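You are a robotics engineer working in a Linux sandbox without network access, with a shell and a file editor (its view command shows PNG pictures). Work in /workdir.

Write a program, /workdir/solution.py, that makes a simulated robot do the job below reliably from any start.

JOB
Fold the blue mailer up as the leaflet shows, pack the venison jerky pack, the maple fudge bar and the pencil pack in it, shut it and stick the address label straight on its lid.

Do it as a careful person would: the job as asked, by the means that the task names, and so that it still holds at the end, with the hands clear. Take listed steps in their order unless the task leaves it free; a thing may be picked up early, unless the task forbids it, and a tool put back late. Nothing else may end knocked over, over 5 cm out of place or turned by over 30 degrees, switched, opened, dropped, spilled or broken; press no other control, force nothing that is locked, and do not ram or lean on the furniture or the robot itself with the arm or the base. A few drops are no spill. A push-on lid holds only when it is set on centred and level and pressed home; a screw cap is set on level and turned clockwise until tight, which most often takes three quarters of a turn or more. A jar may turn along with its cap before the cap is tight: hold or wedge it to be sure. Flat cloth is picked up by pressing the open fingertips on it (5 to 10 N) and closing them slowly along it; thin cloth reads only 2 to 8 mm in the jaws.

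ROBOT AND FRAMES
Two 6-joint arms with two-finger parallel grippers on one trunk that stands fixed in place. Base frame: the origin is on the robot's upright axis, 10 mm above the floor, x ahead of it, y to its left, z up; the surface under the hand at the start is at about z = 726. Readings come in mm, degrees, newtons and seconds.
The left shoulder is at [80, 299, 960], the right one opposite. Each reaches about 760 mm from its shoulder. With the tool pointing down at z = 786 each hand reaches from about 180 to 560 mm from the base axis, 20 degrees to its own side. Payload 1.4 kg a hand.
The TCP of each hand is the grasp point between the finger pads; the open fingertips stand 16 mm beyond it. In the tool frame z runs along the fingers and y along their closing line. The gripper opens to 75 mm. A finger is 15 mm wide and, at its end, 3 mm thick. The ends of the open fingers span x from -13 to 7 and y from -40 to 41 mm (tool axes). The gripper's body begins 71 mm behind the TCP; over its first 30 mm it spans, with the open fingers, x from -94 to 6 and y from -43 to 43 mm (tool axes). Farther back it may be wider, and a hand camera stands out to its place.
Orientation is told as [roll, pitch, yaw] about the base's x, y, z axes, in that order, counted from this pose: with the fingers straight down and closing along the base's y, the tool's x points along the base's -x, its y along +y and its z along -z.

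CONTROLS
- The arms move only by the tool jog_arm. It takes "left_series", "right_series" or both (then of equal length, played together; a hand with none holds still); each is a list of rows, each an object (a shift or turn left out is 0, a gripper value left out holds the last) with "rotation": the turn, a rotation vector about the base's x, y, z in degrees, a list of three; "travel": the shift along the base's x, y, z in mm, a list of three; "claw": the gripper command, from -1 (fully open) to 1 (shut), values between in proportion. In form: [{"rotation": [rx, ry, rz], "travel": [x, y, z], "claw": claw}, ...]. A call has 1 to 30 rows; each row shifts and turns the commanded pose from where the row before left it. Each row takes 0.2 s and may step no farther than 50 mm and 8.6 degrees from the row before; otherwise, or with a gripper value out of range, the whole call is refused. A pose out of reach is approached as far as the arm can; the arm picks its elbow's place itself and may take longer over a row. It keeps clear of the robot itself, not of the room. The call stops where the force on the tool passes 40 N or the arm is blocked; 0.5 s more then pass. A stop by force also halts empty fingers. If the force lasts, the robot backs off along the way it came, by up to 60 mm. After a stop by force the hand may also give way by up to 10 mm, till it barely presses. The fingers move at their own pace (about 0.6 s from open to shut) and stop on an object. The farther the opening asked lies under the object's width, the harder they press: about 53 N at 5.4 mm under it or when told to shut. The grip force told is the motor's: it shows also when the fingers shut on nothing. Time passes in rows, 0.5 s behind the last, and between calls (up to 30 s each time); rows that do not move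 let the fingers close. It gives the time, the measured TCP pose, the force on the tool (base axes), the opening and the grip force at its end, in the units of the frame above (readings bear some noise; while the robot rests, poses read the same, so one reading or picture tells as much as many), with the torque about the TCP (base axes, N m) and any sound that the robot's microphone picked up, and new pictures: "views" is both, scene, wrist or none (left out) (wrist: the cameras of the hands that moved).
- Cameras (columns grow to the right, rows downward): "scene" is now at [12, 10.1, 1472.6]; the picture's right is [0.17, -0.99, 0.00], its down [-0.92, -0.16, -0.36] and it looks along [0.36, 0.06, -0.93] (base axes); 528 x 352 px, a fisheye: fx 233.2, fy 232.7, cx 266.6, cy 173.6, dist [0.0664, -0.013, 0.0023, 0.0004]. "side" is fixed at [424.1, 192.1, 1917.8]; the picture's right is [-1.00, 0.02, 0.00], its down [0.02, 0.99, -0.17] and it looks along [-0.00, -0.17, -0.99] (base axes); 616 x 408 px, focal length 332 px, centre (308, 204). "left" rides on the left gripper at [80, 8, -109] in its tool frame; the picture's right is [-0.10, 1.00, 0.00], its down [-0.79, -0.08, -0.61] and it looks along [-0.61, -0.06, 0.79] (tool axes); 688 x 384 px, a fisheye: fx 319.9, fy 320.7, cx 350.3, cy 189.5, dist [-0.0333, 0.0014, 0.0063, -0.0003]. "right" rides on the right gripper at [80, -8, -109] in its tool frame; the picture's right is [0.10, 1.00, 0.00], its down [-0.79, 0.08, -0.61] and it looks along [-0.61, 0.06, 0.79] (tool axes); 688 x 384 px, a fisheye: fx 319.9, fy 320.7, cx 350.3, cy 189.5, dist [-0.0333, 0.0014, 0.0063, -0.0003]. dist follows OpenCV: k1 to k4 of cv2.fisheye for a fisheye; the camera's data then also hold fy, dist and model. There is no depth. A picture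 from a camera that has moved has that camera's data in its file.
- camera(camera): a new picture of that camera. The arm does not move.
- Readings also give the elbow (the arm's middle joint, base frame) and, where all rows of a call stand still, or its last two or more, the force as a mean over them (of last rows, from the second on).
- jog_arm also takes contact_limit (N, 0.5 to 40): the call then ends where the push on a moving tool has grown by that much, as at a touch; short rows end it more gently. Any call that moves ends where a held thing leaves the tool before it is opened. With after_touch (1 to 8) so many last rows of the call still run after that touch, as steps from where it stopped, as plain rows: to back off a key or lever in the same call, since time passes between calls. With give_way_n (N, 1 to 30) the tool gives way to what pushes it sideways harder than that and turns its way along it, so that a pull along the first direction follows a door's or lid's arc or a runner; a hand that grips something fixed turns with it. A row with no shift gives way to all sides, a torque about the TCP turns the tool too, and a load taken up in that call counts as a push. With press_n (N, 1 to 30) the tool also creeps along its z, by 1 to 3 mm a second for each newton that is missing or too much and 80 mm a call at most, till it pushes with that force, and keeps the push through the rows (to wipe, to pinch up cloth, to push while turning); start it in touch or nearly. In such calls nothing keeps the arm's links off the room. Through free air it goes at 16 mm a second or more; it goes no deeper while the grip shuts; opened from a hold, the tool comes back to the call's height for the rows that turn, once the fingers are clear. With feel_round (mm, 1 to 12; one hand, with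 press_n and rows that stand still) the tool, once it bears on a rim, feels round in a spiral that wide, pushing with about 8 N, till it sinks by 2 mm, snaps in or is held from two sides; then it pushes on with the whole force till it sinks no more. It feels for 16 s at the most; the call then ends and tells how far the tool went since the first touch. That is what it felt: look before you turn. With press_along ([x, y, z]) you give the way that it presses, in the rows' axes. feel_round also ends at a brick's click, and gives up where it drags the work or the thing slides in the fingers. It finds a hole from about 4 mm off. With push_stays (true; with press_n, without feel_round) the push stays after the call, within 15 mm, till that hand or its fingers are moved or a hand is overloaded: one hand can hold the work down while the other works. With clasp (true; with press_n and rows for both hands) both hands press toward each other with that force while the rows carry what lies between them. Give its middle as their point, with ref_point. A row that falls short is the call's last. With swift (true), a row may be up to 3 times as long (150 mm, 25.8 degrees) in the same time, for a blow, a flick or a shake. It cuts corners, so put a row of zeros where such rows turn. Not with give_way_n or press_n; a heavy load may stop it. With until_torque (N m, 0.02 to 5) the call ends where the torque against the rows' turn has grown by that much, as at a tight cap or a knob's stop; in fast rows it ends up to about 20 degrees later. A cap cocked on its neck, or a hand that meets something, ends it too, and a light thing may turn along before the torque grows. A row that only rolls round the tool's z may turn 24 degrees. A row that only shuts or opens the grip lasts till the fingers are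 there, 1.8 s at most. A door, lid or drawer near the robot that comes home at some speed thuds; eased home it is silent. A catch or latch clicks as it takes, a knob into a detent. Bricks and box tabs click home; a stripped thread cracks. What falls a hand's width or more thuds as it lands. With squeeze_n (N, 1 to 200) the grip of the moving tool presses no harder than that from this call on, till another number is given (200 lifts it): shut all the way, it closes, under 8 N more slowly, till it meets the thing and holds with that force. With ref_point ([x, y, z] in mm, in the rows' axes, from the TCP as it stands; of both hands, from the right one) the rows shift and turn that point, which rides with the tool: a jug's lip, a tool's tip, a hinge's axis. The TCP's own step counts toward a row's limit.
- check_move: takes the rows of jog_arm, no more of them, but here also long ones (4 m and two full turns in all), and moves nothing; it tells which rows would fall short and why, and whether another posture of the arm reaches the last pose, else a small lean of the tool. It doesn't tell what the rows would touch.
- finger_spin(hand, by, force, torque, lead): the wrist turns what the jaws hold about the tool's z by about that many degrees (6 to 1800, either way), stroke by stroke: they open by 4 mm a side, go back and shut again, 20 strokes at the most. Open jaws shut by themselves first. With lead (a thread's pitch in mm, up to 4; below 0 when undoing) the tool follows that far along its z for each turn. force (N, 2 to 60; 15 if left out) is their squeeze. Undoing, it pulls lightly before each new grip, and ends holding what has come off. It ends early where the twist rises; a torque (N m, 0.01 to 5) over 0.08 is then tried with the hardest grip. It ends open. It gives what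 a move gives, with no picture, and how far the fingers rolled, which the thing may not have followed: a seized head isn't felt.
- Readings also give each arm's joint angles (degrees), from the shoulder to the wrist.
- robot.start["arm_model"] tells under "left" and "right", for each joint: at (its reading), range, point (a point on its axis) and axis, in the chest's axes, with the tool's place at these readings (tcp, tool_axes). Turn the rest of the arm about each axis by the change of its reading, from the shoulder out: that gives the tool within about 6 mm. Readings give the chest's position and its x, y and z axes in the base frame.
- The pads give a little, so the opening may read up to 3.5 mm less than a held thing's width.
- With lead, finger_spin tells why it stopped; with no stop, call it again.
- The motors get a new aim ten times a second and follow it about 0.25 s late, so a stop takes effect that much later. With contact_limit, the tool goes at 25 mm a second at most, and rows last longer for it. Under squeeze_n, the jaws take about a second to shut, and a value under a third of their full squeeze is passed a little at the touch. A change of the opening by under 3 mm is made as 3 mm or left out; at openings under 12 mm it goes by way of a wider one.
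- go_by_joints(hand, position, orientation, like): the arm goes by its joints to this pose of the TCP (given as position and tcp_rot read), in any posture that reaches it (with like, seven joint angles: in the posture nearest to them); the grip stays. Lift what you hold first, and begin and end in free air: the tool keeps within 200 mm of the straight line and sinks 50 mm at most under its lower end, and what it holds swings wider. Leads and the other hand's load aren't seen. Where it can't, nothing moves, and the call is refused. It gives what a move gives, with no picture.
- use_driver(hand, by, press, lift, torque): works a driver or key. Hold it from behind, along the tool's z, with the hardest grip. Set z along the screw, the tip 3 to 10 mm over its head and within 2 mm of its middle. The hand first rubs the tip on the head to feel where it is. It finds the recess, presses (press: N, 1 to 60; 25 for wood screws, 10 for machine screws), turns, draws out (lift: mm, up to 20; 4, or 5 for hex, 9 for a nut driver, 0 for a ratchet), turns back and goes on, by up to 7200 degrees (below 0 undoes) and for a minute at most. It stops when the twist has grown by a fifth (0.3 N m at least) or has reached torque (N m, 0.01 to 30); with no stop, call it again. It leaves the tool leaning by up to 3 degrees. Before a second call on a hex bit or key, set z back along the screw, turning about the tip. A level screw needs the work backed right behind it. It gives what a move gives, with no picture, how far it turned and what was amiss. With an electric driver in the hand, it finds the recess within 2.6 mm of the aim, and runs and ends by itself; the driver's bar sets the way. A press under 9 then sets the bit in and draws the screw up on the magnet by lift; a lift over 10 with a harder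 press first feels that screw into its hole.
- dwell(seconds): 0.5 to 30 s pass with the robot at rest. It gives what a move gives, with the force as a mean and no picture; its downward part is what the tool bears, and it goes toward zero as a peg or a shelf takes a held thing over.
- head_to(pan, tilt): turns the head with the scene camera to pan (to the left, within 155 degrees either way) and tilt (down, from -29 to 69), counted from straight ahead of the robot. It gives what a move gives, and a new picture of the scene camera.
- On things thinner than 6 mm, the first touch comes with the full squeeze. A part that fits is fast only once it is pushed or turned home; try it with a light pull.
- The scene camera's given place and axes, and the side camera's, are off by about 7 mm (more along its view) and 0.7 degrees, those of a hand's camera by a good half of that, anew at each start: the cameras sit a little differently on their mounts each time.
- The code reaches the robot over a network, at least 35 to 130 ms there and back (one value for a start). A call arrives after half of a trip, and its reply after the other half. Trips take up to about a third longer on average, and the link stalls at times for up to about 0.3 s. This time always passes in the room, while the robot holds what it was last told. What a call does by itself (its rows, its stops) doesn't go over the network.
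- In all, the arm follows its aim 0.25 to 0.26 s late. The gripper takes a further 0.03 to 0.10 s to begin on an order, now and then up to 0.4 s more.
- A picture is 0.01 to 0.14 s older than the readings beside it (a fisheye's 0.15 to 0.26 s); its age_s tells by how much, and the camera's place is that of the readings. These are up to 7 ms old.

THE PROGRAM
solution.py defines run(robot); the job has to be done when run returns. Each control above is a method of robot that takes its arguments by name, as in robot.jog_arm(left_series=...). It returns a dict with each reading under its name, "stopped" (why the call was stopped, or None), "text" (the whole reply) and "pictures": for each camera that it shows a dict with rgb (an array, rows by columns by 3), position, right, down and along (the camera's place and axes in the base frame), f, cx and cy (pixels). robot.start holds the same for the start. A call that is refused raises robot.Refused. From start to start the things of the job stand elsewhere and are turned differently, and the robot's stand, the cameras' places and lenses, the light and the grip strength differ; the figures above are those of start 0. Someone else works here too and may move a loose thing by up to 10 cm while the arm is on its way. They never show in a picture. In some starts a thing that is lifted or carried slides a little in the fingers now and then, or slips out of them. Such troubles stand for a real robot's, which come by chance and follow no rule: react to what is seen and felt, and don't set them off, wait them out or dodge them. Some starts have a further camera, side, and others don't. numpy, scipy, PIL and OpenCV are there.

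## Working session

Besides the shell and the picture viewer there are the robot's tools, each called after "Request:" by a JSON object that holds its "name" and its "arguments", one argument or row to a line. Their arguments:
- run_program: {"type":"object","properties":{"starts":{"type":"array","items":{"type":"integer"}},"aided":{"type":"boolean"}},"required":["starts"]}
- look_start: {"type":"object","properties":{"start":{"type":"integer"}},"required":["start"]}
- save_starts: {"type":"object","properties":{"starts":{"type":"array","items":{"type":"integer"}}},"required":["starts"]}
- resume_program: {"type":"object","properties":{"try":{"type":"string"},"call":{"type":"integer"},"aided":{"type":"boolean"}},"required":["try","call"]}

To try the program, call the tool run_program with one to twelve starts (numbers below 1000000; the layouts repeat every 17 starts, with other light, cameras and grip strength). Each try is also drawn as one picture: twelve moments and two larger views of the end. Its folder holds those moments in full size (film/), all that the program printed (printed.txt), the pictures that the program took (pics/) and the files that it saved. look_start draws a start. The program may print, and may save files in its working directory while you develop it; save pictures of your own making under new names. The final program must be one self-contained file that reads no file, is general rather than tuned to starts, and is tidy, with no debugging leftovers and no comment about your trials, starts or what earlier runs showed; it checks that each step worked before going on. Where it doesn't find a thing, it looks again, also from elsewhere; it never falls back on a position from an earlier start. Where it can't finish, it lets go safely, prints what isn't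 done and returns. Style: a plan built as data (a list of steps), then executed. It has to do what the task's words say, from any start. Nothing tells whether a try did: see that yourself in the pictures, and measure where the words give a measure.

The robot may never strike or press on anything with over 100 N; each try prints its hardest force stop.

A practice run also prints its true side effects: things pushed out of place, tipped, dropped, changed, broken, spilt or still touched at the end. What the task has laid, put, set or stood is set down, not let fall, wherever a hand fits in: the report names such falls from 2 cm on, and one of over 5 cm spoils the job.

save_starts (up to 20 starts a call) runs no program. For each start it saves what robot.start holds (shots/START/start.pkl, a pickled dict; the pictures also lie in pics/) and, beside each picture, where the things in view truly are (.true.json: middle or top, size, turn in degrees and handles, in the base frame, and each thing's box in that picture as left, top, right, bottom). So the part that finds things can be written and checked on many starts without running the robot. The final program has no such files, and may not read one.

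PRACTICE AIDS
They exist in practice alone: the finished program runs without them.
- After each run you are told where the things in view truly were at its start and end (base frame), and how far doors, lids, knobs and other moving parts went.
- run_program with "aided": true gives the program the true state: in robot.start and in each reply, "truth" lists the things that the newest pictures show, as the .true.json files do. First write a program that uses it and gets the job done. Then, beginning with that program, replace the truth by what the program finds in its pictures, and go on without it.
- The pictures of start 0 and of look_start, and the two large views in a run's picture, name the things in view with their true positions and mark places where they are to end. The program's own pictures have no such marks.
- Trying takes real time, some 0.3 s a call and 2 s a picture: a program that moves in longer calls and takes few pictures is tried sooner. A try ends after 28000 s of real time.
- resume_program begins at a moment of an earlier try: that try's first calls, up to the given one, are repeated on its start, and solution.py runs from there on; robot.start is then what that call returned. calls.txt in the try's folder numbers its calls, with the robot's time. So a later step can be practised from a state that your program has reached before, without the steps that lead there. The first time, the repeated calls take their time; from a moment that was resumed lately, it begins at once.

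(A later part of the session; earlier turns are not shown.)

```bash
cd /workdir; cat src/e_job.py
```

```text
# ---------------------------------------------------------------- carrying out a plan

# A step makes its acts from what is known by then.  It is done when the creases named in
# `folds` are seen within their ranges and its `test`, if any, holds.
Step = namedtuple("Step", "name acts folds test", defaults=({}, None))
Act = namedtuple("Act", "verb arguments options")
ATTEMPTS = 6
SLIP, TRAIL = 0.15, 13
ROOM = Frame([0, 0, 0], -90)


def act(verb, *arguments, **options):
    return Act(verb, arguments, options)


class Needs:
    """The reach and the room that those of the acts need which work on the mailer."""

    def __init__(self, acts):
        last, poses, balls = {}, {}, [NO_LOAD]
        for verb, arguments, options in acts:
            if verb in ("move", "travel") and "frame" not in options:
                for aim in itertools.chain(*[[step] if isinstance(step, Aim) else step for step in arguments]):
                    before = last.get(aim.side, Aim(aim.side, jaws=0, point=TIP))
                    now = last[aim.side] = Aim(*[old if new is None else new for old, new in zip(before, aim)])
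                    if now.at is not None and now.rot is not None:
                        pose = now.at - now.rot @ now.point, now.rot
                        poses.setdefault(now.side, []).append(pose)
                        balls.append(placed(np.vstack([hand_balls(round(now.jaws)), WRIST_LINK]), *pose))
        self.poses = {side: [np.array(column) for column in zip(*rows)] for side, rows in poses.items()}
        self.balls = np.vstack(balls)
        self.balls = self.balls[np.unique(self.balls // 10, axis=0, return_index=True)[1]]

    def spare(self, frame, clutter):
        """How many mm are left at the tightest place."""
        balls = placed(self.balls, frame.origin, frame.axes)
        margins = [inverse(side, frame.to_base(tcp), frame.axes @ rot)[1] for side, (tcp, rot) in self.poses.items()]
        return np.concatenate([*margins, clutter.distance(balls[:, :3]) - balls[:, 3], [100]]).min()


def between(start, end, share):
    return Frame(start.origin + share * (end.origin - start.origin), start.yaw + share * wrap(end.yaw - start.yaw))


def apart(a, b):
    """By about how many mm a thing of the mailer's size differs between two frames."""
    return norm(a.origin - b.origin) + 2 * abs(wrap(a.yaw - b.yaw))


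class Job(Rig):
    def __init__(self, robot):
        super().__init__(robot)
        self.table = None
        self.places = {}
        self.facts = set()
        self.taken = None  # the thing that was gripped last, and the aim at which it was
        self.earlier = self.views = None  # the belief and the pictures of the last look at the mailer

    # ---- looking

    def overview(self):
        self.travel(*[Aim(side, [side * 530, 240, 940], hold_rot(-side * 50), 0, TIP) for side in SIDES], frame=ROOM)
        return self.picture(HEAD)

    def find_blank(self):
        for pan in (0, 25, -25):
            self.call("head_to", pan=pan, tilt=66)
            view = self.overview()
            self.casts[HEAD] *= view.colour_cast()
            if self.belief.search(view, np.arange(-180, 180, 12)) > 0.4 and self.belief.update([view], 24) > 0.6:
                self.table, self.clutter = table_layout(view, self.belief)
                return
        raise Trouble("no flat blue mailer is to be seen")

    def viewpoints(self, side, frame, count=12):
        """Varied poses in which the hand's camera sees the blank, in an order that makes a short way."""
        clearance, (eye, axes) = self.clearance_test(side, 0), self.belief.mounts[side]
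        found = []
        for u, v, z, turn, front, out in self.random.uniform([-40, -120, 75, -60, -20, -15],
                                                             [240, 130, 200, 100, 45, 40], (3000, 6)):
            aim = Aim(side, [side * u, v, z], hold_rot(side * turn, front, side * out), 0, TIP)
            rot = frame.axes @ aim.rot
            tcp = frame.to_base(aim.at) - rot @ TIP
            joints, margin = inverse(side, tcp, rot)
            facing = rot @ axes[:, 2] @ unit(self.belief.frame.to_base([0, 60, 0]) - tcp - rot @ eye)
            if len(found) < count and margin > 24 and facing > 0.85 and clearance(joints) > 45:
                found.append((aim, joints))
        tour = [found.pop(np.argmax([aim.at[2] for aim, _ in found]))]
        while found:
            tour.append(found.pop(np.argmin([abs(joints - tour[-1][1]).max() for _, joints in found])))
        return [aim for aim, _ in tour]

    def calibrate(self):
        """Learn the errors of the arms from how their cameras see the flat blank."""
        belief = self.belief = Belief(self.belief.mounts)
        self.find_blank()
        for side in SIDES:
            frame, fits = self.stage(), []
            for aim in self.viewpoints(side, frame):
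                self.travel(aim, frame=frame, room=35)
                view = self.picture(side)
                self.casts[side] *= view.colour_cast() ** (1 / (1 + len(fits)))
                fits.append(belief.try_update([view], 50 if sum(fits) < 3 else 20, 0.7))
            if np.mean(fits) < 0.7:
                raise Trouble("the pictures of the blank do not agree with each other")
            view = self.overview()
            if belief.agreement([view]) < 0.88:
                raise Trouble("the blank has been moved")
        belief.fix_errors()
        self.table, self.clutter = table_layout(view, belief)
        self.note_places(view)
        self.earlier = belief.mean.copy()
        self.facts.add("calibrated")

    def spot(self, thing, view):
        if thing is LABEL:
            return find_label(view, self.belief.table + LABEL_LEVEL, grown(self.clutter.heights == FEEDER_HEIGHT, 25))
        return find_pack(view, thing, self.belief.table + TRAY_FLOOR, self.table)

    def note_places(self, view):
        self.places.update({thing: frame for thing in [*PACKS, LABEL] if (frame := self.spot(thing, view))})

    def look_for(self, thing):
        """Find a thing anew: with the head's camera, or else with the hands' from all over the table."""
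        self.places.pop(thing, None)
        self.note_places(self.overview())
        for side in SIDES[::-1] if thing is LABEL else SIDES:
            for u, v, turn in ((430, 330, 0), (380, 500, 0), (230, 500, 40), (230, 330, 0), (170, 290, 90)):
                if thing not in self.places:
                    self.travel(Aim(side, [side * u, v, 940], hold_rot(side * turn, v / 12 - 25), OPEN, TIP), frame=ROOM)
                    self.note_places(self.picture(side))
        if thing not in self.places:
            raise Trouble(f"the {thing.name} is nowhere to be seen")

    def sight(self, side, thing):
        """Check and sharpen a thing's place with the camera of the hand that is about to take it."""
        frame, seen = self.places[thing], self.spot(thing, self.picture(side))
        if seen:
            seen = self.places[thing] = Frame(seen.origin, frame.yaw + wrap(seen.yaw - frame.yaw, 180))
        else:
            self.look_for(thing)
        if not seen or apart(frame, seen) > 45:
            raise Trouble(f"the {thing.name} is not where it was")
        vars(frame).update(vars(seen))  # the acts that follow refer to this very frame

    def stage(self):
        """A frame near the mailer round which both hands can move freely."""
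        return Frame(np.clip(self.belief.frame.origin, [350, -100, 0], [430, 100, np.inf]), -90)

    def peek(self, *sides):
        """Check and sharpen the mailer's place with the cameras of the hands that are about to touch it."""
        self.belief.loosen(4, 4)
        if not self.belief.try_update([self.picture(side) for side in sides], 20, 0.55):
            raise Trouble("the mailer is not where it was")

    def inspect(self, parts=()):
        """Look at the mailer with all three cameras.  The creases of `parts` may be anywhere."""
        self.travel(*[Aim(side, [side * 165, -30, 190], hold_rot(side * 75, 0, side * 20), 0, TIP) for side in SIDES],
                    frame=self.stage())
        belief, views = self.belief, [self.picture(side) for side in NAME]
        self.move([Aim(side, [side * 270, -30, 190], pace=40) for side in SIDES], frame=self.stage())
        expected, tried = belief.mean.copy(), []
        for guess, widely in ((expected, False), (expected, True), (self.earlier, True)):
            belief.mean = guess.copy()
            if widely:
                belief.search(views[1], np.arange(-60, 61, 10))
                belief.update(views, 30)
                for part in [*parts] * min(2, len(parts)):
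                    belief.scan(views, part, np.arange(-48, 141, 4))
            belief.loosen(8, 8)
            fit = belief.update(views, 24)
            tried.append((min(fit + 0.1, belief.agreement(views)), belief.mean, belief.cov))
            if tried[-1][0] > 0.92:
                break
        quality, belief.mean, belief.cov = max(tried, key=lambda entry: entry[0])
        if quality < 0.7:
            raise Trouble("the mailer does not look as it should")
        self.earlier, self.views = belief.mean.copy(), views

    # ---- keeping the mailer where the hands can work on it

    def easiest(self, aims, frame, lift=0):
        """The first of the aims with enough reach and room, or else the best, and the mm that it has to spare."""
        clearance = self.clearance_test(aims[0].side, aims[0].jaws)

        def spare(aim, place):
            rot = frame.axes @ aim.rot
            joints, margin = inverse(aim.side, frame.to_base(place) - rot @ aim.point, rot)
            return min(12, margin, clearance(joints) + 35)

        spares = [min(spare(aim, place) for place in (aim.at, aim.at + lift * UP, backed(aim, 120).at)) for aim in aims]
        return aims[np.argmax(spares)], max(spares)

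    def make_room(self, coming):
        """Shift the mailer if the first of the coming lists of acts does not fit where it lies."""
        needs = [Needs(acts) for acts in coming]
        card = self.belief.frame.to_local(card_points(*self.belief.poses()))

        def lying(frame):
            return min(self.clutter.distance(frame.to_base(card)).min(), within(self.table, frame.origin) - 50)

        def merit(pose, ahead=len(needs)):
            frame = Frame([*pose[:2], start.origin[2]], pose[2])
            spare = [min(lying(between(start, frame, share)) + 8 for share in (0.3, 0.5, 0.7)), lying(frame)]
            spare += [some.spare(frame, self.clutter) for some in needs[:ahead]]
            weights = np.r_[1, 1, 1, 0.12 * 0.8 ** np.arange(ahead - 1)]
            return weights @ sum(np.clip(spare, -40, limit) for limit in (8, 16, 26)) - 0.02 * apart(start, frame)

        for _ in range(4):
            start = self.belief.frame
            here = np.array([*start.origin[:2], start.yaw])
            if min(needs[0].spare(start, self.clutter), lying(start) + 5) > 4:
                return
            guesses = sorted(self.random.uniform([280, -220, -135], [500, 120, -45], (500, 3)), key=partial(merit, ahead=1))
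            guesses = [here, *sorted(guesses[-40:], key=merit)[-2:]]
            x, y, yaw = best = max((climb(merit, guess, [20, 20, 8], 2) for guess in guesses), key=merit)
            if merit(best) < merit(here) + 8:
                return
            self.shift(Frame([x, y, start.origin[2]], yaw))
            self.inspect()

    def handles(self, side, spots, jaws, goal):
        """The aim at one of the spots from which the hand can best take the mailer to the goal."""
        start = self.belief.frame
        card = start.to_local(card_points(*self.belief.poses()))
        standing = cKDTree(np.vstack([card[card[:, 2] > spots[0][2] + 20], [0, 0, -500]]))

        def spare(aim):
            needs = Needs([act("move", aim, aim._replace(at=aim.at + [0, 0, 45]))])
            beside = (standing.query(needs.balls[:, :3])[0] - needs.balls[:, 3]).min()
            return min(25, beside + 10, *[needs.spare(between(start, goal, share), self.clutter) for share in (0, 0.6, 1.2)])

        return max((Aim(side, np.multiply(spot, [side, 1, 1]), hold_rot(side * turn, front, side * out), jaws, TIP)
                    for front in (0, 15, 30, -15) for spot in spots
                    for turn, out in ([(0, 0)] if jaws else itertools.product((0, 40, 80), (5, 20)))), key=spare)

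    def shift(self, goal):
        """Take the mailer by its side walls to the goal, or else slide it with fingertips pressed on it."""
        belief, start = self.belief, self.belief.frame
        shut = belief.angle("lid") > 30
        walls = [side for side in SIDES if belief.angle(("outer", side)) > 80 and not shut]
        flat = [(150, 0, 3), *([(70, 165, 3)] if belief.angle("back") < 10 else [])]
        aims = [self.handles(side, [(95, -5, 52), (95, -35, 52)], 34, goal) for side in walls]
        aims = aims or [self.handles(side, [(72, 25, 77)] if shut else flat, 0, goal) for side in SIDES]

        def hands(share, rise=0, **more):
            frame = between(start, goal, share)
            return [Aim(aim.side, start.to_local(frame.to_base(aim.at + [0, 0, rise])),
                        rot_z(frame.yaw - start.yaw) @ aim.rot, **more) for aim in aims]

        self.travel(*hands(0, 45, jaws=aims[0].jaws, point=TIP))
        self.peek(*[aim.side for aim in aims])
        if walls:
            self.move(hands(0, pace=12), frame=start)
            self.grip(walls, 200, (5, 13), "a side wall")
            belief.expect_at(goal)
            self.move(*[hands(share, 4, pace=10) for share in np.linspace(0, 1, 5)], hands(1, rows=3),
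                      hands(1, jaws=34, rows=3), hands(1, 45), frame=start)
            return
        # The fingertips slip on the card, and the soft arms trail behind while they pull.
        far = 1 + SLIP
        leads = [TRAIL * unit(end.at - aim.at) * min(1, norm(end.at - aim.at) / 8) for aim, end in zip(aims, hands(far))]
        pulls = [[aim._replace(at=aim.at + lead) for aim, lead in zip(hands(share, 5, pace=7), leads)]
                 for share in np.linspace(0, far, 5)]
        self.move(hands(0, 5, pace=12), frame=start)
        belief.expect_at(goal)
        self.move(hands(0, 5, rows=6), *pulls, pulls[-1], hands(far, 5, rows=2), frame=start, press_n=3, press_along=[0, 0, -1])
        self.move(hands(far, 50), frame=start)
        for side in SIDES:
            self.settle(side)

    # ---- the other acts

    def expect(self, angles):
        for part, angle in angles.items():
            self.belief.expect(part, angle, 8)

    def holds(self, side, widths, what):
        if not widths[0] <= self.arms[side].opening <= widths[1]:
            self.taken = None
            raise Trouble(f"the {NAME[side]} hand does not hold {what}")

    def grip(self, sides, squeeze, widths, what, jaws=0):
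        """Close the jaws, wait till they stand still, and check the width of what they hold."""
        for _ in range(8):
            before = [self.arms[side].opening for side in sides]
            self.move([Aim(side, jaws=jaws, rows=2) for side in sides], squeeze_n=squeeze)
            if np.allclose(before, [self.arms[side].opening for side in sides], atol=0.35):
                break
        for side in sides:
            self.holds(side, widths, what)

    def take(self, thing, aim, squeeze, widths):
        self.grip([aim.side], squeeze, widths, f"the {thing.name}")
        self.taken = thing, aim

    def release(self, aim):
        self.move(aim, squeeze_n=200)
        self.taken = None

    def put_back(self):
        thing, aim = self.taken
        frame = self.places[thing]
        self.travel(backed(aim, 120, jaws=None), frame=frame)
        self.move(backed(aim, 2, jaws=None, pace=10), backed(aim, 2, rows=4), backed(aim, 120), frame=frame)

    def withdraw(self):
        """Let go, and draw hands that are close to something away by the freest way."""
        for side in 2 * SIDES:
            arm, posture = self.arms[side], self.posture(side)
            clearance = self.clearance_test(side, arm.opening)
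            if clearance(inverse(side, *posture[:2])[0]) > 12:
                continue

            def freedom(shift):
                way = [inverse(side, posture.tcp + share * shift, posture.rot) for share in (0.3, 0.6, 1)]
                return sum(min(clearance(joints), 15) + 5 * min(margin, 0) for joints, margin in way)

            ways = [-posture.rot[:, 2], (0, 0, 1), (0, -side, 0), (0, -2 * side, -0.5), (-1, 0, 0), (-1, -side, 0)]
            shift = max((45 * np.add(way, UP) for way in ways), key=freedom)
            with suppress(Trouble):
                self.move(Aim(side, push=NO_PUSH), Aim(side, jaws=min(OPEN, arm.opening + 12 * (arm.opening > 1)), rows=3),
                          Aim(side, self.place_of(side, ROOM) + shift @ ROOM.axes, pace=12), frame=ROOM, squeeze_n=200)

    # ---- steps

    def is_done(self, step):
        folded = all(low <= self.belief.angle(part) <= high for part, (low, high) in step.folds.items())
        return folded and (step.test is None or step.test(self))

    def attempt(self, step, later):
        if "calibrated" in self.facts and not self.taken:
            self.make_room([coming.acts(self) for coming in [step, *later]])
        self.views = None
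        for verb, arguments, options in step.acts(self):
            getattr(self, verb)(*arguments, **options)

    def achieve(self, step, later):
        """Attempt a step till a look at the mailer shows that it is done."""
        attempts, known = 0, len(self.facts)
        for _ in range(3 * ATTEMPTS):
            try:
                if "calibrated" in self.facts and not self.views:
                    self.inspect(step.folds)
                if self.is_done(step):
                    return True
                if attempts >= ATTEMPTS + 2 * (len(self.facts) - known):
                    break
                attempts += 1
                self.attempt(step, later)
            except Trouble as trouble:
                print(f"{step.name}: {trouble}")
                self.views = None
                self.withdraw()
        if self.taken:
            with suppress(Trouble):
                self.put_back()
        return False

    def perform(self, plan):
        """Carry the steps out in their order; returns those that are not done."""
        for number, step in enumerate(plan):
            if not self.achieve(step, plan[number + 1:number + 9]):
                return plan[number:]
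        return []
```

```bash
cd /workdir; cat src/c_move.py src/d_things.py
```

```text
# ---------------------------------------------------------------- motion

UP = np.array([0, 0, 1.0])
NO_PUSH = np.zeros(3)
NO_LOAD = np.zeros((0, 4))
OPEN = 75

# Where a point of the tool is to go, and how hard it is to push there.  What is left out stays.
Aim = namedtuple("Aim", "side at rot jaws point push pace rows", defaults=(None, None, None, None, None, 30, 1))
Row = namedtuple("Row", "reading push jaws point")


def down(force):
    return np.array([0, 0, -force])


def backed(aim, distance, **more):
    """The aim, drawn back along the fingers."""
    return aim._replace(at=aim.at - distance * aim.rot[:, 2], **more)


class Clutter:
    """The things on the table, given as a map of their heights, and the plate that bears the arms."""

    def __init__(self, heights, table):
        self.heights, self.corner, self.pitch = heights, MAP[0, 0] + [0, 0, table], 2 * MAP_PITCH
        solid = heights[::2, ::2, None] > np.arange(0, 400, self.pitch)
        self.field = np.full(solid.shape, 400.0)
        if solid.any():
            self.field = self.pitch * (distance_transform_edt(~solid) - distance_transform_edt(solid) + solid)

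    def distance(self, points):
        """Negative inside a thing."""
        beyond = np.maximum(PLATE[0] - points, points - PLATE[1])
        plate = norm(np.maximum(beyond, 0)) + np.minimum(beyond.max(1), 0) - 12
        return np.minimum(plate, map_coordinates(self.field, (points - self.corner).T / self.pitch, order=1, mode="nearest"))


class Arm:
    """What one arm was last asked to do, and the commands that make it do so."""

    def __init__(self, side, reply):
        self.side = side
        self.jaws = reply[NAME[side] + "_grip_width"]
        self.read(reply)
        self.wanted = Row(self.reading, NO_PUSH, self.jaws, TIP)
        self.lead = np.zeros(6)
        self.sent = self.pose

    def read(self, reply):
        self.pose = read_pose(reply, self.side)
        self.reading = inverse(self.side, *self.pose)[0]
        self.opening = reply[NAME[self.side] + "_grip_width"]
        self.force = np.array(reply[NAME[self.side] + "_ft_force"])
        self.torque = np.array(reply[NAME[self.side] + "_ft_torque"])

    def give_in(self):
        """After a stop the robot holds the pose that it reads."""
        self.wanted = self.wanted._replace(reading=self.reading, push=NO_PUSH)
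        self.sent, self.lead = self.pose, np.zeros(6)

    def command(self, row):
        """The pose to command so that the soft joints come to the row's pose with its push."""
        arm = forward(self.side, row.reading)
        torques = push_torques(arm, arm.tcp + arm.rot @ row.point, row.push)
        self.lead = np.clip(self.lead + (row.reading - self.wanted.reading) / 2, -SERVO_LAG, SERVO_LAG)
        return forward(self.side, row.reading + self.lead + torques / SERVO_STIFFNESS / RAD)[:2]

    def step(self, row):
        """One row of jog_arm toward the given one, and whether it gets there."""
        tcp, rot = self.command(row)
        travel, rotation = tcp - self.sent[0], to_rotvec(rot @ self.sent[1].T)
        excess = max(1, norm(travel) / 49, norm(rotation) / 8.4)
        travel, rotation = travel / excess, rotation / excess
        self.sent, self.wanted = (self.sent[0] + travel, from_rotvec(rotation) @ self.sent[1]), row
        step = {"travel": travel.tolist(), "rotation": rotation.tolist()}
        if row.jaws != self.jaws:
            self.jaws, step["claw"] = row.jaws, float(np.clip(1 - 2 * row.jaws / OPEN, -1, 1))
        return step, excess == 1


class Rig:
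    """Both arms and the cameras, moved in true coordinates."""

    def __init__(self, robot):
        self.robot = robot
        self.arms = {side: Arm(side, robot.start) for side in SIDES}
        mounts = {}
        for side, arm in self.arms.items():
            eye, axes = given_pose(robot.start["pictures"][NAME[side]])
            mounts[side] = (eye - arm.pose[0]) @ arm.pose[1], arm.pose[1].T @ axes
        self.belief = Belief(mounts)
        self.casts = dict.fromkeys(NAME, 1.0)
        self.clutter = Clutter(np.zeros(MAP.shape[:2]), 0)
        self.clicks = 0
        self.random = np.random.default_rng(0)

    def call(self, control, **arguments):
        try:
            reply = getattr(self.robot, control)(**arguments)
        except self.robot.Refused as refusal:
            raise Trouble(f"{control} was refused: {refusal}")
        if "left_position" in reply:
            for arm in self.arms.values():
                arm.read(reply)
        self.clicks += str(reply.get("heard")).count("click")
        return reply

    def posture(self, side):
        arm = self.arms[side]
        return forward(side, self.belief.from_reading(side, arm.reading, arm.wanted.push))

    def balls(self, side):
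        return arm_balls(self.posture(side), hand_balls(round(self.arms[side].opening)))

    def place_of(self, side, frame=None):
        arm = self.posture(side)
        return (frame or self.belief.frame).to_local(arm.tcp + arm.rot @ self.arms[side].wanted.point)

    def picture(self, side):
        picture = self.call("camera", camera=NAME[side])["pictures"][NAME[side]]
        arm = self.arms.get(side)
        view = View(side, picture, arm and arm.reading, arm and arm.wanted.push, self.casts[side])
        self.belief.place(view)
        view.mask_robot(np.vstack([self.balls(LEFT), self.balls(RIGHT)]))
        return view

    def play(self, rows, **options):
        """Send rows (each a dict by side); returns whether a touch ended them early."""
        rows = list(rows)
        while rows:
            series, numbers, done = {side: [] for row in rows for side in row}, [], 0
            while done < len(rows) and len(numbers) < 30:
                steps = {side: self.arms[side].step(rows[done].get(side, self.arms[side].wanted)) for side in series}
                for side in series:
                    series[side].append(steps[side][0])
                numbers.append(done)
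                done += all(arrived for _, arrived in steps.values())
            reply = self.call("jog_arm", **{NAME[side] + "_series": series[side] for side in series}, **options)
            if reply["stopped"] or "out of reach" in reply["text"]:
                for side in series:
                    self.arms[side].give_in()
                    self.arms[side].jaws = None
                let_go = re.search(r"stopped in row (\d+).*held thing left", reply["text"])
                if let_go:
                    done = numbers[min(int(let_go[1]), len(numbers)) - 1]
                elif reply["stopped"] and "contact_limit" in options:
                    return True
                else:
                    raise Trouble(reply["stopped"] or "a pose was out of reach")
            rows = rows[done:]
        return False

    def settle(self, side):
        """Bring the arm's commanded pose back to the one on record, from which pressing lets it creep."""
        tcp, rot = self.arms[side].sent
        self.call("go_by_joints", hand=NAME[side], position=tcp.tolist(),
                  orientation=Rotation.from_matrix(rot @ TOOL_DOWN).as_euler("xyz", degrees=True).tolist())

    def resolve(self, aim, last, frame):
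        """An aim's start and end in the base frame, each as place of the point, axes and push."""
        point = last.point if aim.point is None else np.array(aim.point, float)
        arm = forward(aim.side, self.belief.from_reading(aim.side, last.reading, last.push))
        start = arm.tcp + arm.rot @ point, arm.rot, last.push
        end = (start[0] if aim.at is None else frame.to_base(aim.at),
               start[1] if aim.rot is None else frame.axes @ aim.rot,
               start[2] if aim.push is None else frame.axes @ aim.push)
        return start, end, last._replace(point=point, jaws=last.jaws if aim.jaws is None else aim.jaws)

    def rows_for(self, steps, frame):
        """Rows for straight moves through the steps, and the least margin of the joints."""
        last = {side: arm.wanted for side, arm in self.arms.items()}
        rows, margins = [], []
        for step in steps:
            aims = [step] if isinstance(step, Aim) else step
            legs = [(aim, *self.resolve(aim, last[aim.side], frame)) for aim in aims]
            count = int(np.ceil(max(
                max(aim.rows, norm(b[0] - a[0]) / aim.pace, norm(to_rotvec(b[1] @ a[1].T)) / 6, norm(b[2] - a[2]) / 9)
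                for aim, a, b, _ in legs) - 0.02))
            for share in np.arange(1, count + 1) / count:
                for aim, a, b, row in legs:
                    rot = from_rotvec(share * to_rotvec(b[1] @ a[1].T)) @ a[1]
                    place, push = a[0] + share * (b[0] - a[0]), a[2] + share * (b[2] - a[2])
                    joints, margin = inverse(aim.side, place - rot @ row.point, rot)
                    last[aim.side] = row._replace(reading=self.belief.to_reading(aim.side, joints, push), push=push)
                    margins.append(margin)
                rows.append({aim.side: last[aim.side] for aim in aims})
        return rows, min(margins)

    def move(self, *steps, frame=None, **options):
        """Go straight through the steps; a step is an aim, or a list of aims for both hands."""
        rows, margin = self.rows_for(steps, frame or self.belief.frame)
        if margin < -1:
            raise Trouble("a move would leave the arm's reach")
        return self.play(rows, **options)

    def clearance_test(self, side, opening, load=NO_LOAD):
        """A function that tells how far the arm stays from everything at given joint angles."""
        card, others = cKDTree(card_points(*self.belief.poses())), self.balls(-side)
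        hand = np.vstack([hand_balls(round(opening)), load])

        def clearance(joints):
            balls = arm_balls(forward(side, joints), hand)
            centres = balls[:, :3]
            distances = (card.query(centres, distance_upper_bound=120)[0], self.clutter.distance(centres),
                         centres[:, 2] - self.belief.table, (cdist(centres, others[:, :3]) - others[:, 3]).min(1) - 10)
            return (distances - balls[:, 3]).min()

        return clearance

    def route(self, side, goal, clearance, room):
        """Joint angles, row by row, of a way that keeps `room` from everything."""
        limits = JOINT_RANGE.T + [[4], [-4]]
        corners = np.linspace(self.belief.from_reading(side, self.arms[side].wanted.reading, NO_PUSH), goal, 4)
        at_start, at_goal = clearance(corners[0]), clearance(goal)
        best = None
        for attempt in range(300):
            trial = corners.copy()
            if attempt:
                which = (slice(1, 2), slice(2, 3), slice(1, 3))[attempt % 3]
                trial[which] = np.clip(trial[which] + self.random.normal(0, self.random.uniform(3, 22), 6), *limits)
            way = np.vstack([joint_steps(side, a, b) for a, b in zip(trial, trial[1:])])
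            gone = np.cumsum(abs(np.diff(way, axis=0, prepend=trial[:1])).max(1))
            needed = np.minimum(room, np.minimum(at_start + gone, at_goal + gone[-1] - gone) - 4)
            lack = np.maximum(needed - [clearance(joints) for joints in way], 0)
            cost = 4 * lack.sum() + 0.5 * gone[-1]
            if best is None or cost < best[0]:
                best, corners = (cost, way, lack.max()), trial
            if best[2] < 2 + attempt / 30:
                return best[1]
        raise Trouble("there is no free way for the arm")

    def travel(self, *aims, frame=None, room=25, load=NO_LOAD):
        """Take hands through free air to their aims, one after the other."""
        for aim in aims:
            arm = self.arms[aim.side]
            _, (place, rot, _), row = self.resolve(aim, arm.wanted, frame or self.belief.frame)
            goal, margin = inverse(aim.side, place - rot @ row.point, rot)
            if margin < -1:
                raise Trouble("a pose is out of reach")
            way = self.route(aim.side, goal, self.clearance_test(aim.side, max(row.jaws, arm.opening), load), room)
            readings = [self.belief.to_reading(aim.side, joints, NO_PUSH) for joints in [*way, goal, goal]]
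            self.play({aim.side: row._replace(reading=reading, push=NO_PUSH)} for reading in readings)


def joint_steps(side, start, end):
    """Joint angles after start, up to end, about a brisk row apart."""
    poses = [forward(side, joints) for joints in np.linspace(start, end, 4)]
    rows = max(max(norm(b.tcp - a.tcp) / 40, norm(cv2.Rodrigues(b.rot @ a.rot.T)[0].T)[0] / (7.5 * RAD))
               for a, b in zip(poses, poses[1:]))
    return np.linspace(start, end, int(3 * rows) + 2)[1:]


# ---------------------------------------------------------------- the other things

Thing = namedtuple("Thing", "name size hues saturation", defaults=(None, None))
PACKS = [Thing("venison jerky pack", (118, 46, 16), (4, 29), 0.33),
         Thing("maple fudge bar", (100, 42, 16), (36, 66), 0.45),
         Thing("pencil pack", (95, 46, 16), (90, 170), 0.2)]
LABEL = Thing("address label", (62, 85))
TRAY_FLOOR, TRAY_HEIGHT = 4, 20
LABEL_LEVEL, FEEDER_HEIGHT = 74, 82
FEEDER = [-58, -48], [75, 110]  # corners of the feeder in the frame of its label


def hsv(rgb):
    return cv2.split(cv2.cvtColor(rgb / 255, cv2.COLOR_RGB2HSV))


def patches(mask):
    """The mask's connected parts, the largest first."""
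    count, numbers = cv2.connectedComponents(np.uint8(mask))
    return sorted((numbers == number for number in range(1, count)), key=np.sum, reverse=True)


def filled(mask):
    return cv2.fillConvexPoly(np.uint8(mask), cv2.convexHull(cv2.findNonZero(np.uint8(mask))), 1) > 0


def region(frame, low, high):
    """The part of the map that a rectangle in this frame covers."""
    local = frame.to_local(MAP)[..., :2]
    return ((local > low) & (local < high)).all(-1)


def table_layout(view, belief):
    """The outline of the table's top, and all that is on it but the mailer."""
    rgb, shown = view.from_above(view.rgb, belief.table)
    card = grown(view.from_above(np.uint8(view.outline_mask(*belief.poses())), belief.table)[0], 3)
    shown &= ~card
    hue, saturation, value = hsv(rgb)
    beside = grown(card, 10) & shown
    value, saturation = value / np.median(value[beside]), saturation / np.median(saturation[beside])
    wood = shown & (abs(hue - np.median(hue[beside])) < 20) & (abs(saturation - 1.1) < 0.55) & (value > 0.72)
    white = shown & (saturation < 1) & (value > 0.9)
    top = filled(patches(grown(grown(wood | white | card, -6), 6))[0] & ~card)
    things = grown(grown(shown & ~wood & top, -1), 1)
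    grey = (value < 0.8) & (np.ptp(rgb, axis=-1) < 0.3 * rgb.max(-1) + 5)
    feeder = filled(patches(grown(grown(things & grey & (MAP[..., 0] < 650), -2), 2))[0])
    label = find_label(view, belief.table + LABEL_LEVEL, grown(feeder, 15))
    if label:
        feeder |= region(label, *FEEDER)
    things &= ~grown(feeder, 4)
    printed = grown(things & (rgb.min(-1) < 0.8 * np.median(rgb.min(-1)[beside])) & grown(top, -5), -1)
    heights = FEEDER_HEIGHT * feeder
    for patch in patches(things & grown(printed, 24)):  # white that is far from any print is glare
        if (patch & printed).sum() > 120:
            upright = patch[-10:].any()  # what stands up hides the table behind it
            heights = np.maximum(heights, 260 * filled(patch) if upright else TRAY_HEIGHT * filled(patch & grown(printed, 12)))
    return cv2.convexHull(np.float32(MAP[top][:, :2])), Clutter(heights, belief.table)


def within(outline, point):
    """How far a point lies inside an outline."""
    return cv2.pointPolygonTest(outline, (float(point[0]), float(point[1])), True)


def pack_colour(view, pack):
    hue, saturation, value = hsv(view.rgb)
    mask = (hue > pack.hues[0]) & (hue < pack.hues[1]) & (saturation > pack.saturation) & (value > 0.12)
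    return np.uint8(grown(grown(grown(mask & view.clear, 2), -3), 1))


def find_pack(view, pack, foot, table):
    """The frame of a pack that lies flat on this level, or None."""
    length, width, height = pack.size
    corners = lattice([-length / 2, -width / 2, 0], [length / 2, width / 2, height], 25)
    ways = np.array([rot_z(angle)[:2, 0] for angle in range(0, 360, 10)]).T
    found = []
    for contour in cv2.findContours(pack_colour(view, pack), cv2.RETR_EXTERNAL, cv2.CHAIN_APPROX_SIMPLE)[0]:
        outline = np.float32(view.on_level(contour[:, 0], foot + height / 2)[:, :2])
        (x, y), (a, b), yaw = cv2.minAreaRect(outline)
        if not (0.7 < max(a, b) / length < 1.4 and 0.45 < cv2.contourArea(outline) / (length * width) < 2.2):
            continue
        scale = np.sqrt(cv2.contourArea(contour) / cv2.contourArea(outline))
        extents = (contour[:, 0] @ ways).max(0) + 0.5

        def misses(pose):
            pixels = view.project(Frame([*pose[:2], foot], pose[2]).to_base(corners))
            return ((pixels @ ways).max(0) - extents) / scale

        fit = least_squares(misses, [x, y, yaw + 90 * (b > a)], loss="soft_l1", f_scale=2)
        if np.mean(abs(fit.fun)) < 3 + 1.5 / scale and within(table, fit.x) > 15:
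            found.append((np.mean(abs(fit.fun)), *fit.x))
    if not found:
        return None
    _, x, y, yaw = min(found)
    return Frame([x, y, foot], yaw)


def find_label(view, level, where):
    """The frame of the label, whose far part lies on something dark at this level, or None."""
    width, length = LABEL.size
    light = view.rgb[..., 0] / np.percentile(view.rgb[..., 0][view.clear], 95)
    image, shown = view.from_above(np.float32(light), level)
    darkest, brightest = image * shown, np.maximum(image, np.float32(~shown))
    reach = 20
    around = MAP[:2 * reach + 1, :2 * reach + 1] - MAP[reach, reach]
    found = []
    for yaw in range(-170, -9, 8):
        u, v, _ = np.moveaxis(around @ rot_z(yaw), -1, 0)
        beyond = np.maximum(abs(u) - width / 2, abs(v) - length / 2)
        border = (beyond > 1) & (beyond < 16) & (v > -8)
        inside = cv2.filter2D(darkest, -1, (beyond < 0) / np.sum(beyond < 0))
        outside = [cv2.filter2D(brightest, -1, border * part / np.sum(border * part)) for part in (u < -30, u > 30, v > 40)]
        _, best, _, (column, row) = cv2.minMaxLoc(inside - np.max(outside, axis=0), np.uint8(shown & where))
        found.append((best, *MAP[row, column, :2], yaw))
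    rim = np.array([(s * width / 2, v, 0, s, 0, 0) for s in SIDES for v in np.arange(-6, 40, 3)]
                   + [(u, length / 2, 0, 0, 1, 0) for u in np.arange(-27, 28, 3)])

    def steps(pose, blur):
        frame = Frame([*pose[:2], level], pose[2])
        offsets = np.linspace(-blur, blur, 8)
        pixels = view.project(frame.to_base(rim[:, None, :3] + offsets[:, None] * rim[:, None, 3:]))
        return view.sample(light, pixels) @ -np.sign(offsets) / 4

    pose = np.array(max(found)[1:])
    for blur in (8, 3):
        pose = climb(lambda trial: steps(trial, blur).mean(), pose, [3, 3, 4], 0.1)
    return Frame([*pose[:2], level], pose[2]) if np.percentile(steps(pose, 7), 25) > 0.2 else None
```

```bash
cd /workdir; cat src/z_dev.py mk.py lg.sh all.sh
```

```text
# ================================================================ development wrapper
import pickle, base64, zlib, time, traceback
np.set_printoptions(precision=1, suppress=True, linewidth=220)
TN = {'front': 'front wall', 'back': 'back wall', 'lid': 'lid', 'tuck': 'tuck flap', 'front ear': 'front ear', 'back ear': 'back ear', 'wing': 'lid wing', 'outer': 'outer wall', 'ridge': 'wall top', 'inner': 'inner wall'}
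def tname(p): return 'blue mailer ' + (TN[p] if isinstance(p, str) else NAME[p[1]] + ' ' + TN[p[0]])
def short(n): return ''.join(w[0] for w in n.split()[2:])
def log(*a):
    with open('log.txt', 'a') as f: _print(*a, file=f)
_print = print
def print(*a): log('!!', *a); _print(*a)
class Halt(BaseException): pass
_Job = Job
class Job(_Job):
    n = 0; t = 0; T = {}; cur = None
    def call(self, control, **k):
        r = super().call(control, **k); self.n += 1; self.t = r.get('t', self.t); out = []
        for t in r.get('truth') or []:
            old = self.T.get(t['name'], {})
            if 'now' in t:
                if abs(t['now'] - old.get('now', 0)) > 1.5: out.append('%s=%.0f' % (short(t['name']), t['now']))
            elif 'tilt' in t and old and any(t[k] != old[k] for k in ('centre', 'yaw', 'tilt')): out.insert(0, '%s%s y%.0f t%s' % (t['name'][:4], [int(x) for x in t['centre']], t['yaw'], t['tilt']))
            self.T[t['name']] = t
        if r.get('stopped') or 'out of reach' in r['text']: out.append(str([l[:160] for l in r['text'].split('\n') if 'stopped' in l or 'reach' in l][:2]))
        if r.get('heard'): out.append('heard ' + str(r['heard']))
        if out: log('     ', self.n, ' '.join(out))
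        return r
    def move(self, *steps, frame=None, **k):
        F = frame or self.belief.frame
        try: return super().move(*steps, frame=frame, **k)
        finally:
            for s in sorted({a.side for st in steps for a in ([st] if isinstance(st, Aim) else st)}):
                a = self.arms[s]; w = forward(s, self.belief.from_reading(s, a.wanted.reading, a.wanted.push)); p = self.place_of(s, F)
                log('  ', self.n, 't%.0f' % self.t, NAME[s][0], p, 'err', p - F.to_local(w.tcp + w.rot @ a.wanted.point), 'F', a.force @ F.axes, 'g', a.opening)
            if self.cur in DEV.get('film', ()):
                for s in DEV.get('cams', SIDES): self.picture(s)
    def play(self, rows, **k):
        rows = list(rows); cur = {s: a.wanted for s, a in self.arms.items()}; m = 99
        for row in rows:
            cur.update(row); A, B = [arm_balls(forward(s, cur[s].reading), hand_balls(round(cur[s].jaws))) for s in SIDES]
            m = min(m, (cdist(A[:, :3], B[:, :3]) - B[:, 3] - A[:, 3:]).min())
        if m < 18: log('   arms %.0f' % m)
        return super().play(rows, **k)
    def picture(self, side):
        v = super().picture(side)
        if 'fake' not in self.robot.start:
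            pickle.dump(dict(side=side, picture=v.picture, reading=v.reading, push=v.push, cast=self.casts[side], balls=np.vstack([self.balls(LEFT), self.balls(RIGHT)]), mean=self.belief.mean.copy(), mounts=self.belief.mounts, T=dict(self.T), step=self.cur), open('p%03d_%s.pkl' % (self.n, NAME[side][0]), 'wb'))
        return v
    def report(self, tag):
        B = self.belief; t = self.T.get('blue mailer'); f = np.r_[B.frame.origin, B.frame.yaw]
        log('  ', self.n, tag, f, 'err', f - [*t['centre'], t['yaw']] + [0, 0, 1, 0] if t else '', ' '.join('%s %.0f/%.0f' % (short(tname(p)), B.angle(p), self.T.get(tname(p), {}).get('now', np.nan)) for p in PARTS[1:] if abs(B.angle(p) - self.T.get(tname(p), {}).get('now', 0)) > 3), 'fit %.2f' % FIT[0])
    def peek(self, *a):
        try: super().peek(*a)
        finally: self.report('peek')
    def inspect(self, *a):
        try: super().inspect(*a)
        finally: self.report('inspect %.2f' % self.belief.agreement(self.views or []))
    def spot(self, thing, view):
        f = super().spot(thing, view); t = self.T.get(thing.name)
        log('  ', self.n, 'spot', thing.name[:5], NAME[view.side][0], f and (np.r_[f.origin[:2] - t['centre'][:2], wrap(f.yaw - t['yaw'], 180)] if t else np.r_[f.origin, f.yaw])); return f
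    def shift(self, goal):
        log('   drag to', goal.origin, round(goal.yaw)); super().shift(goal)
    def make_room(self, coming):
        super().make_room(coming); log('   spare %.0f' % Needs(coming[0]).spare(self.belief.frame, self.clutter), 'lying %.0f' % self.clutter.distance(card_points(*self.belief.poses())).min())
    def attempt(self, step, later):
        self.cur = PLAN.index(step)
        S = {k: v for k, v in vars(self).items() if k not in ('robot', 'views', 'arms', 'belief', 'places', 'facts', 'taken')}; S['facts'] = [getattr(f, 'name', f) for f in self.facts]
        S['clutter'] = np.int16(self.clutter.heights); S['T'] = dict(self.T)
        pickle.dump((S, vars(self.belief), {s: {**vars(a), 'wanted': tuple(a.wanted)} for s, a in self.arms.items()}, {k.name: (f.origin, f.yaw) for k, f in self.places.items()}), open('state_%02d_%03d.pkl' % (self.cur, self.n), 'wb'))
        log('== %d %s  call %d t%.0f' % (self.cur, step.name, self.n, self.t))
        if self.cur >= DEV.get('stop', 99): raise Halt
        TRIES[self.cur] = TRIES.get(self.cur, 0) + 1
        if TRIES[self.cur] > DEV.get('tries', 19) + 2 * ('pack' in step.name): raise Halt
        super().attempt(step, later)
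FIT = [0]; TRIES = {}
_update = Belief.update
def _upd(self, *a):
    FIT[0] = _update(self, *a); return FIT[0]
Belief.update = _upd
def restore(job, state):
    S, B, A, P = state; vars(job).update(S); vars(job.belief).update(B); job.clutter = Clutter(job.clutter, job.belief.table)
    for s in SIDES: vars(job.arms[s]).update(A[s]); job.arms[s].wanted = Row(*A[s]['wanted'])
    N = {t.name: t for t in [*PACKS, LABEL]}; job.places = {N[k]: Frame(*f) for k, f in P.items()}; job.facts = {N.get(f, f) for f in job.facts}; job.taken = None; job.clicks = DEV.get('clicks', job.clicks)
_run = run
def run(robot):
    try:
        if 'state' not in DEV: return _run(robot)
        job = Job.__new__(Job); job.robot = robot; job.belief = Belief(None); job.arms = {s: Arm.__new__(Arm) for s in SIDES}; job.views = type('V', (list,), {'__bool__': lambda s: True})(); job.earlier = None
        restore(job, pickle.loads(zlib.decompress(base64.b64decode(DEV['state']))))
        job.earlier = job.belief.mean.copy()
        if 'experiment' in globals(): return experiment(job)
        for step in job.perform(PLAN[DEV.get('at', job.cur):]): print('Not done:', step.name)
    except Halt: log('halt')
    except Exception: log(traceback.format_exc()); _print("CRASHED, see log.txt")
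"""mk.py [final] [from=RUN_startN:STEP] [stop=N] [tries=N] [film=3,4] [cams=-1,1]"""
import sys,glob,base64,zlib,py_compile
F=sorted(glob.glob('/workdir/src/[a-y]_*.py')); s=''.join(open(f).read() for f in F); D={}; X=''
for a in sys.argv[1:]:
    k,_,v=a.partition('=')
    if k=='from':
        r,st=v.split(':'); st,_,i=st.partition('.'); f=sorted(glob.glob(f'/workdir/runs/{r.replace("_","_start")}/state_{int(st):02d}_*.pkl'))[int(i or 0)]
        D['state']=base64.b64encode(zlib.compress(open(f,'rb').read())).decode(); print('resume',f.split('/')[-2],'call',int(f[:-4].split('_')[-1]))
    elif k=='exp': X=open(v).read()
    elif k!='final': D[k]=eval(v+',') if k in('film','cams') else eval(v)
if 'final' not in sys.argv: s+='\nDEV = %r\n'%D+open('/workdir/src/z_dev.py').read()+X
open('/workdir/solution.py','w').write(s); py_compile.compile('/workdir/solution.py',doraise=True)
import runpy; runpy.run_path('/workdir/solution.py')
#!/bin/bash
# lg.sh RUN_N first_step last_step [brief]
f=runs/${1/_/_start}/log.txt
awk -v a=$2 -v b=$3 '/^==/{on=($2>=a && $2<=b)} on' $f | sed -E 's/ +/ /g; s/\[ /[/g; s/\. /.0 /g; s/ \]/]/g; s/approached as far as the arm can: //' | { if [ -n "$4" ]; then grep -v ' err \[.*F \['; else cat; fi; } | grep -v -E '\[-?2[67][0-9]\.[0-9] -[23][0-9.]* 1[89]' | cut -c1-160
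export OMP_NUM_THREADS=1 OPENBLAS_NUM_THREADS=1
python3 mk.py && (python3 fake.py 0 1 2 3 4 5 6 7 8 > /tmp/a.txt & python3 fake.py 9 10 11 12 13 14 15 16 > /tmp/b.txt; wait; cat /tmp/a.txt /tmp/b.txt | cut -c1-330)
```

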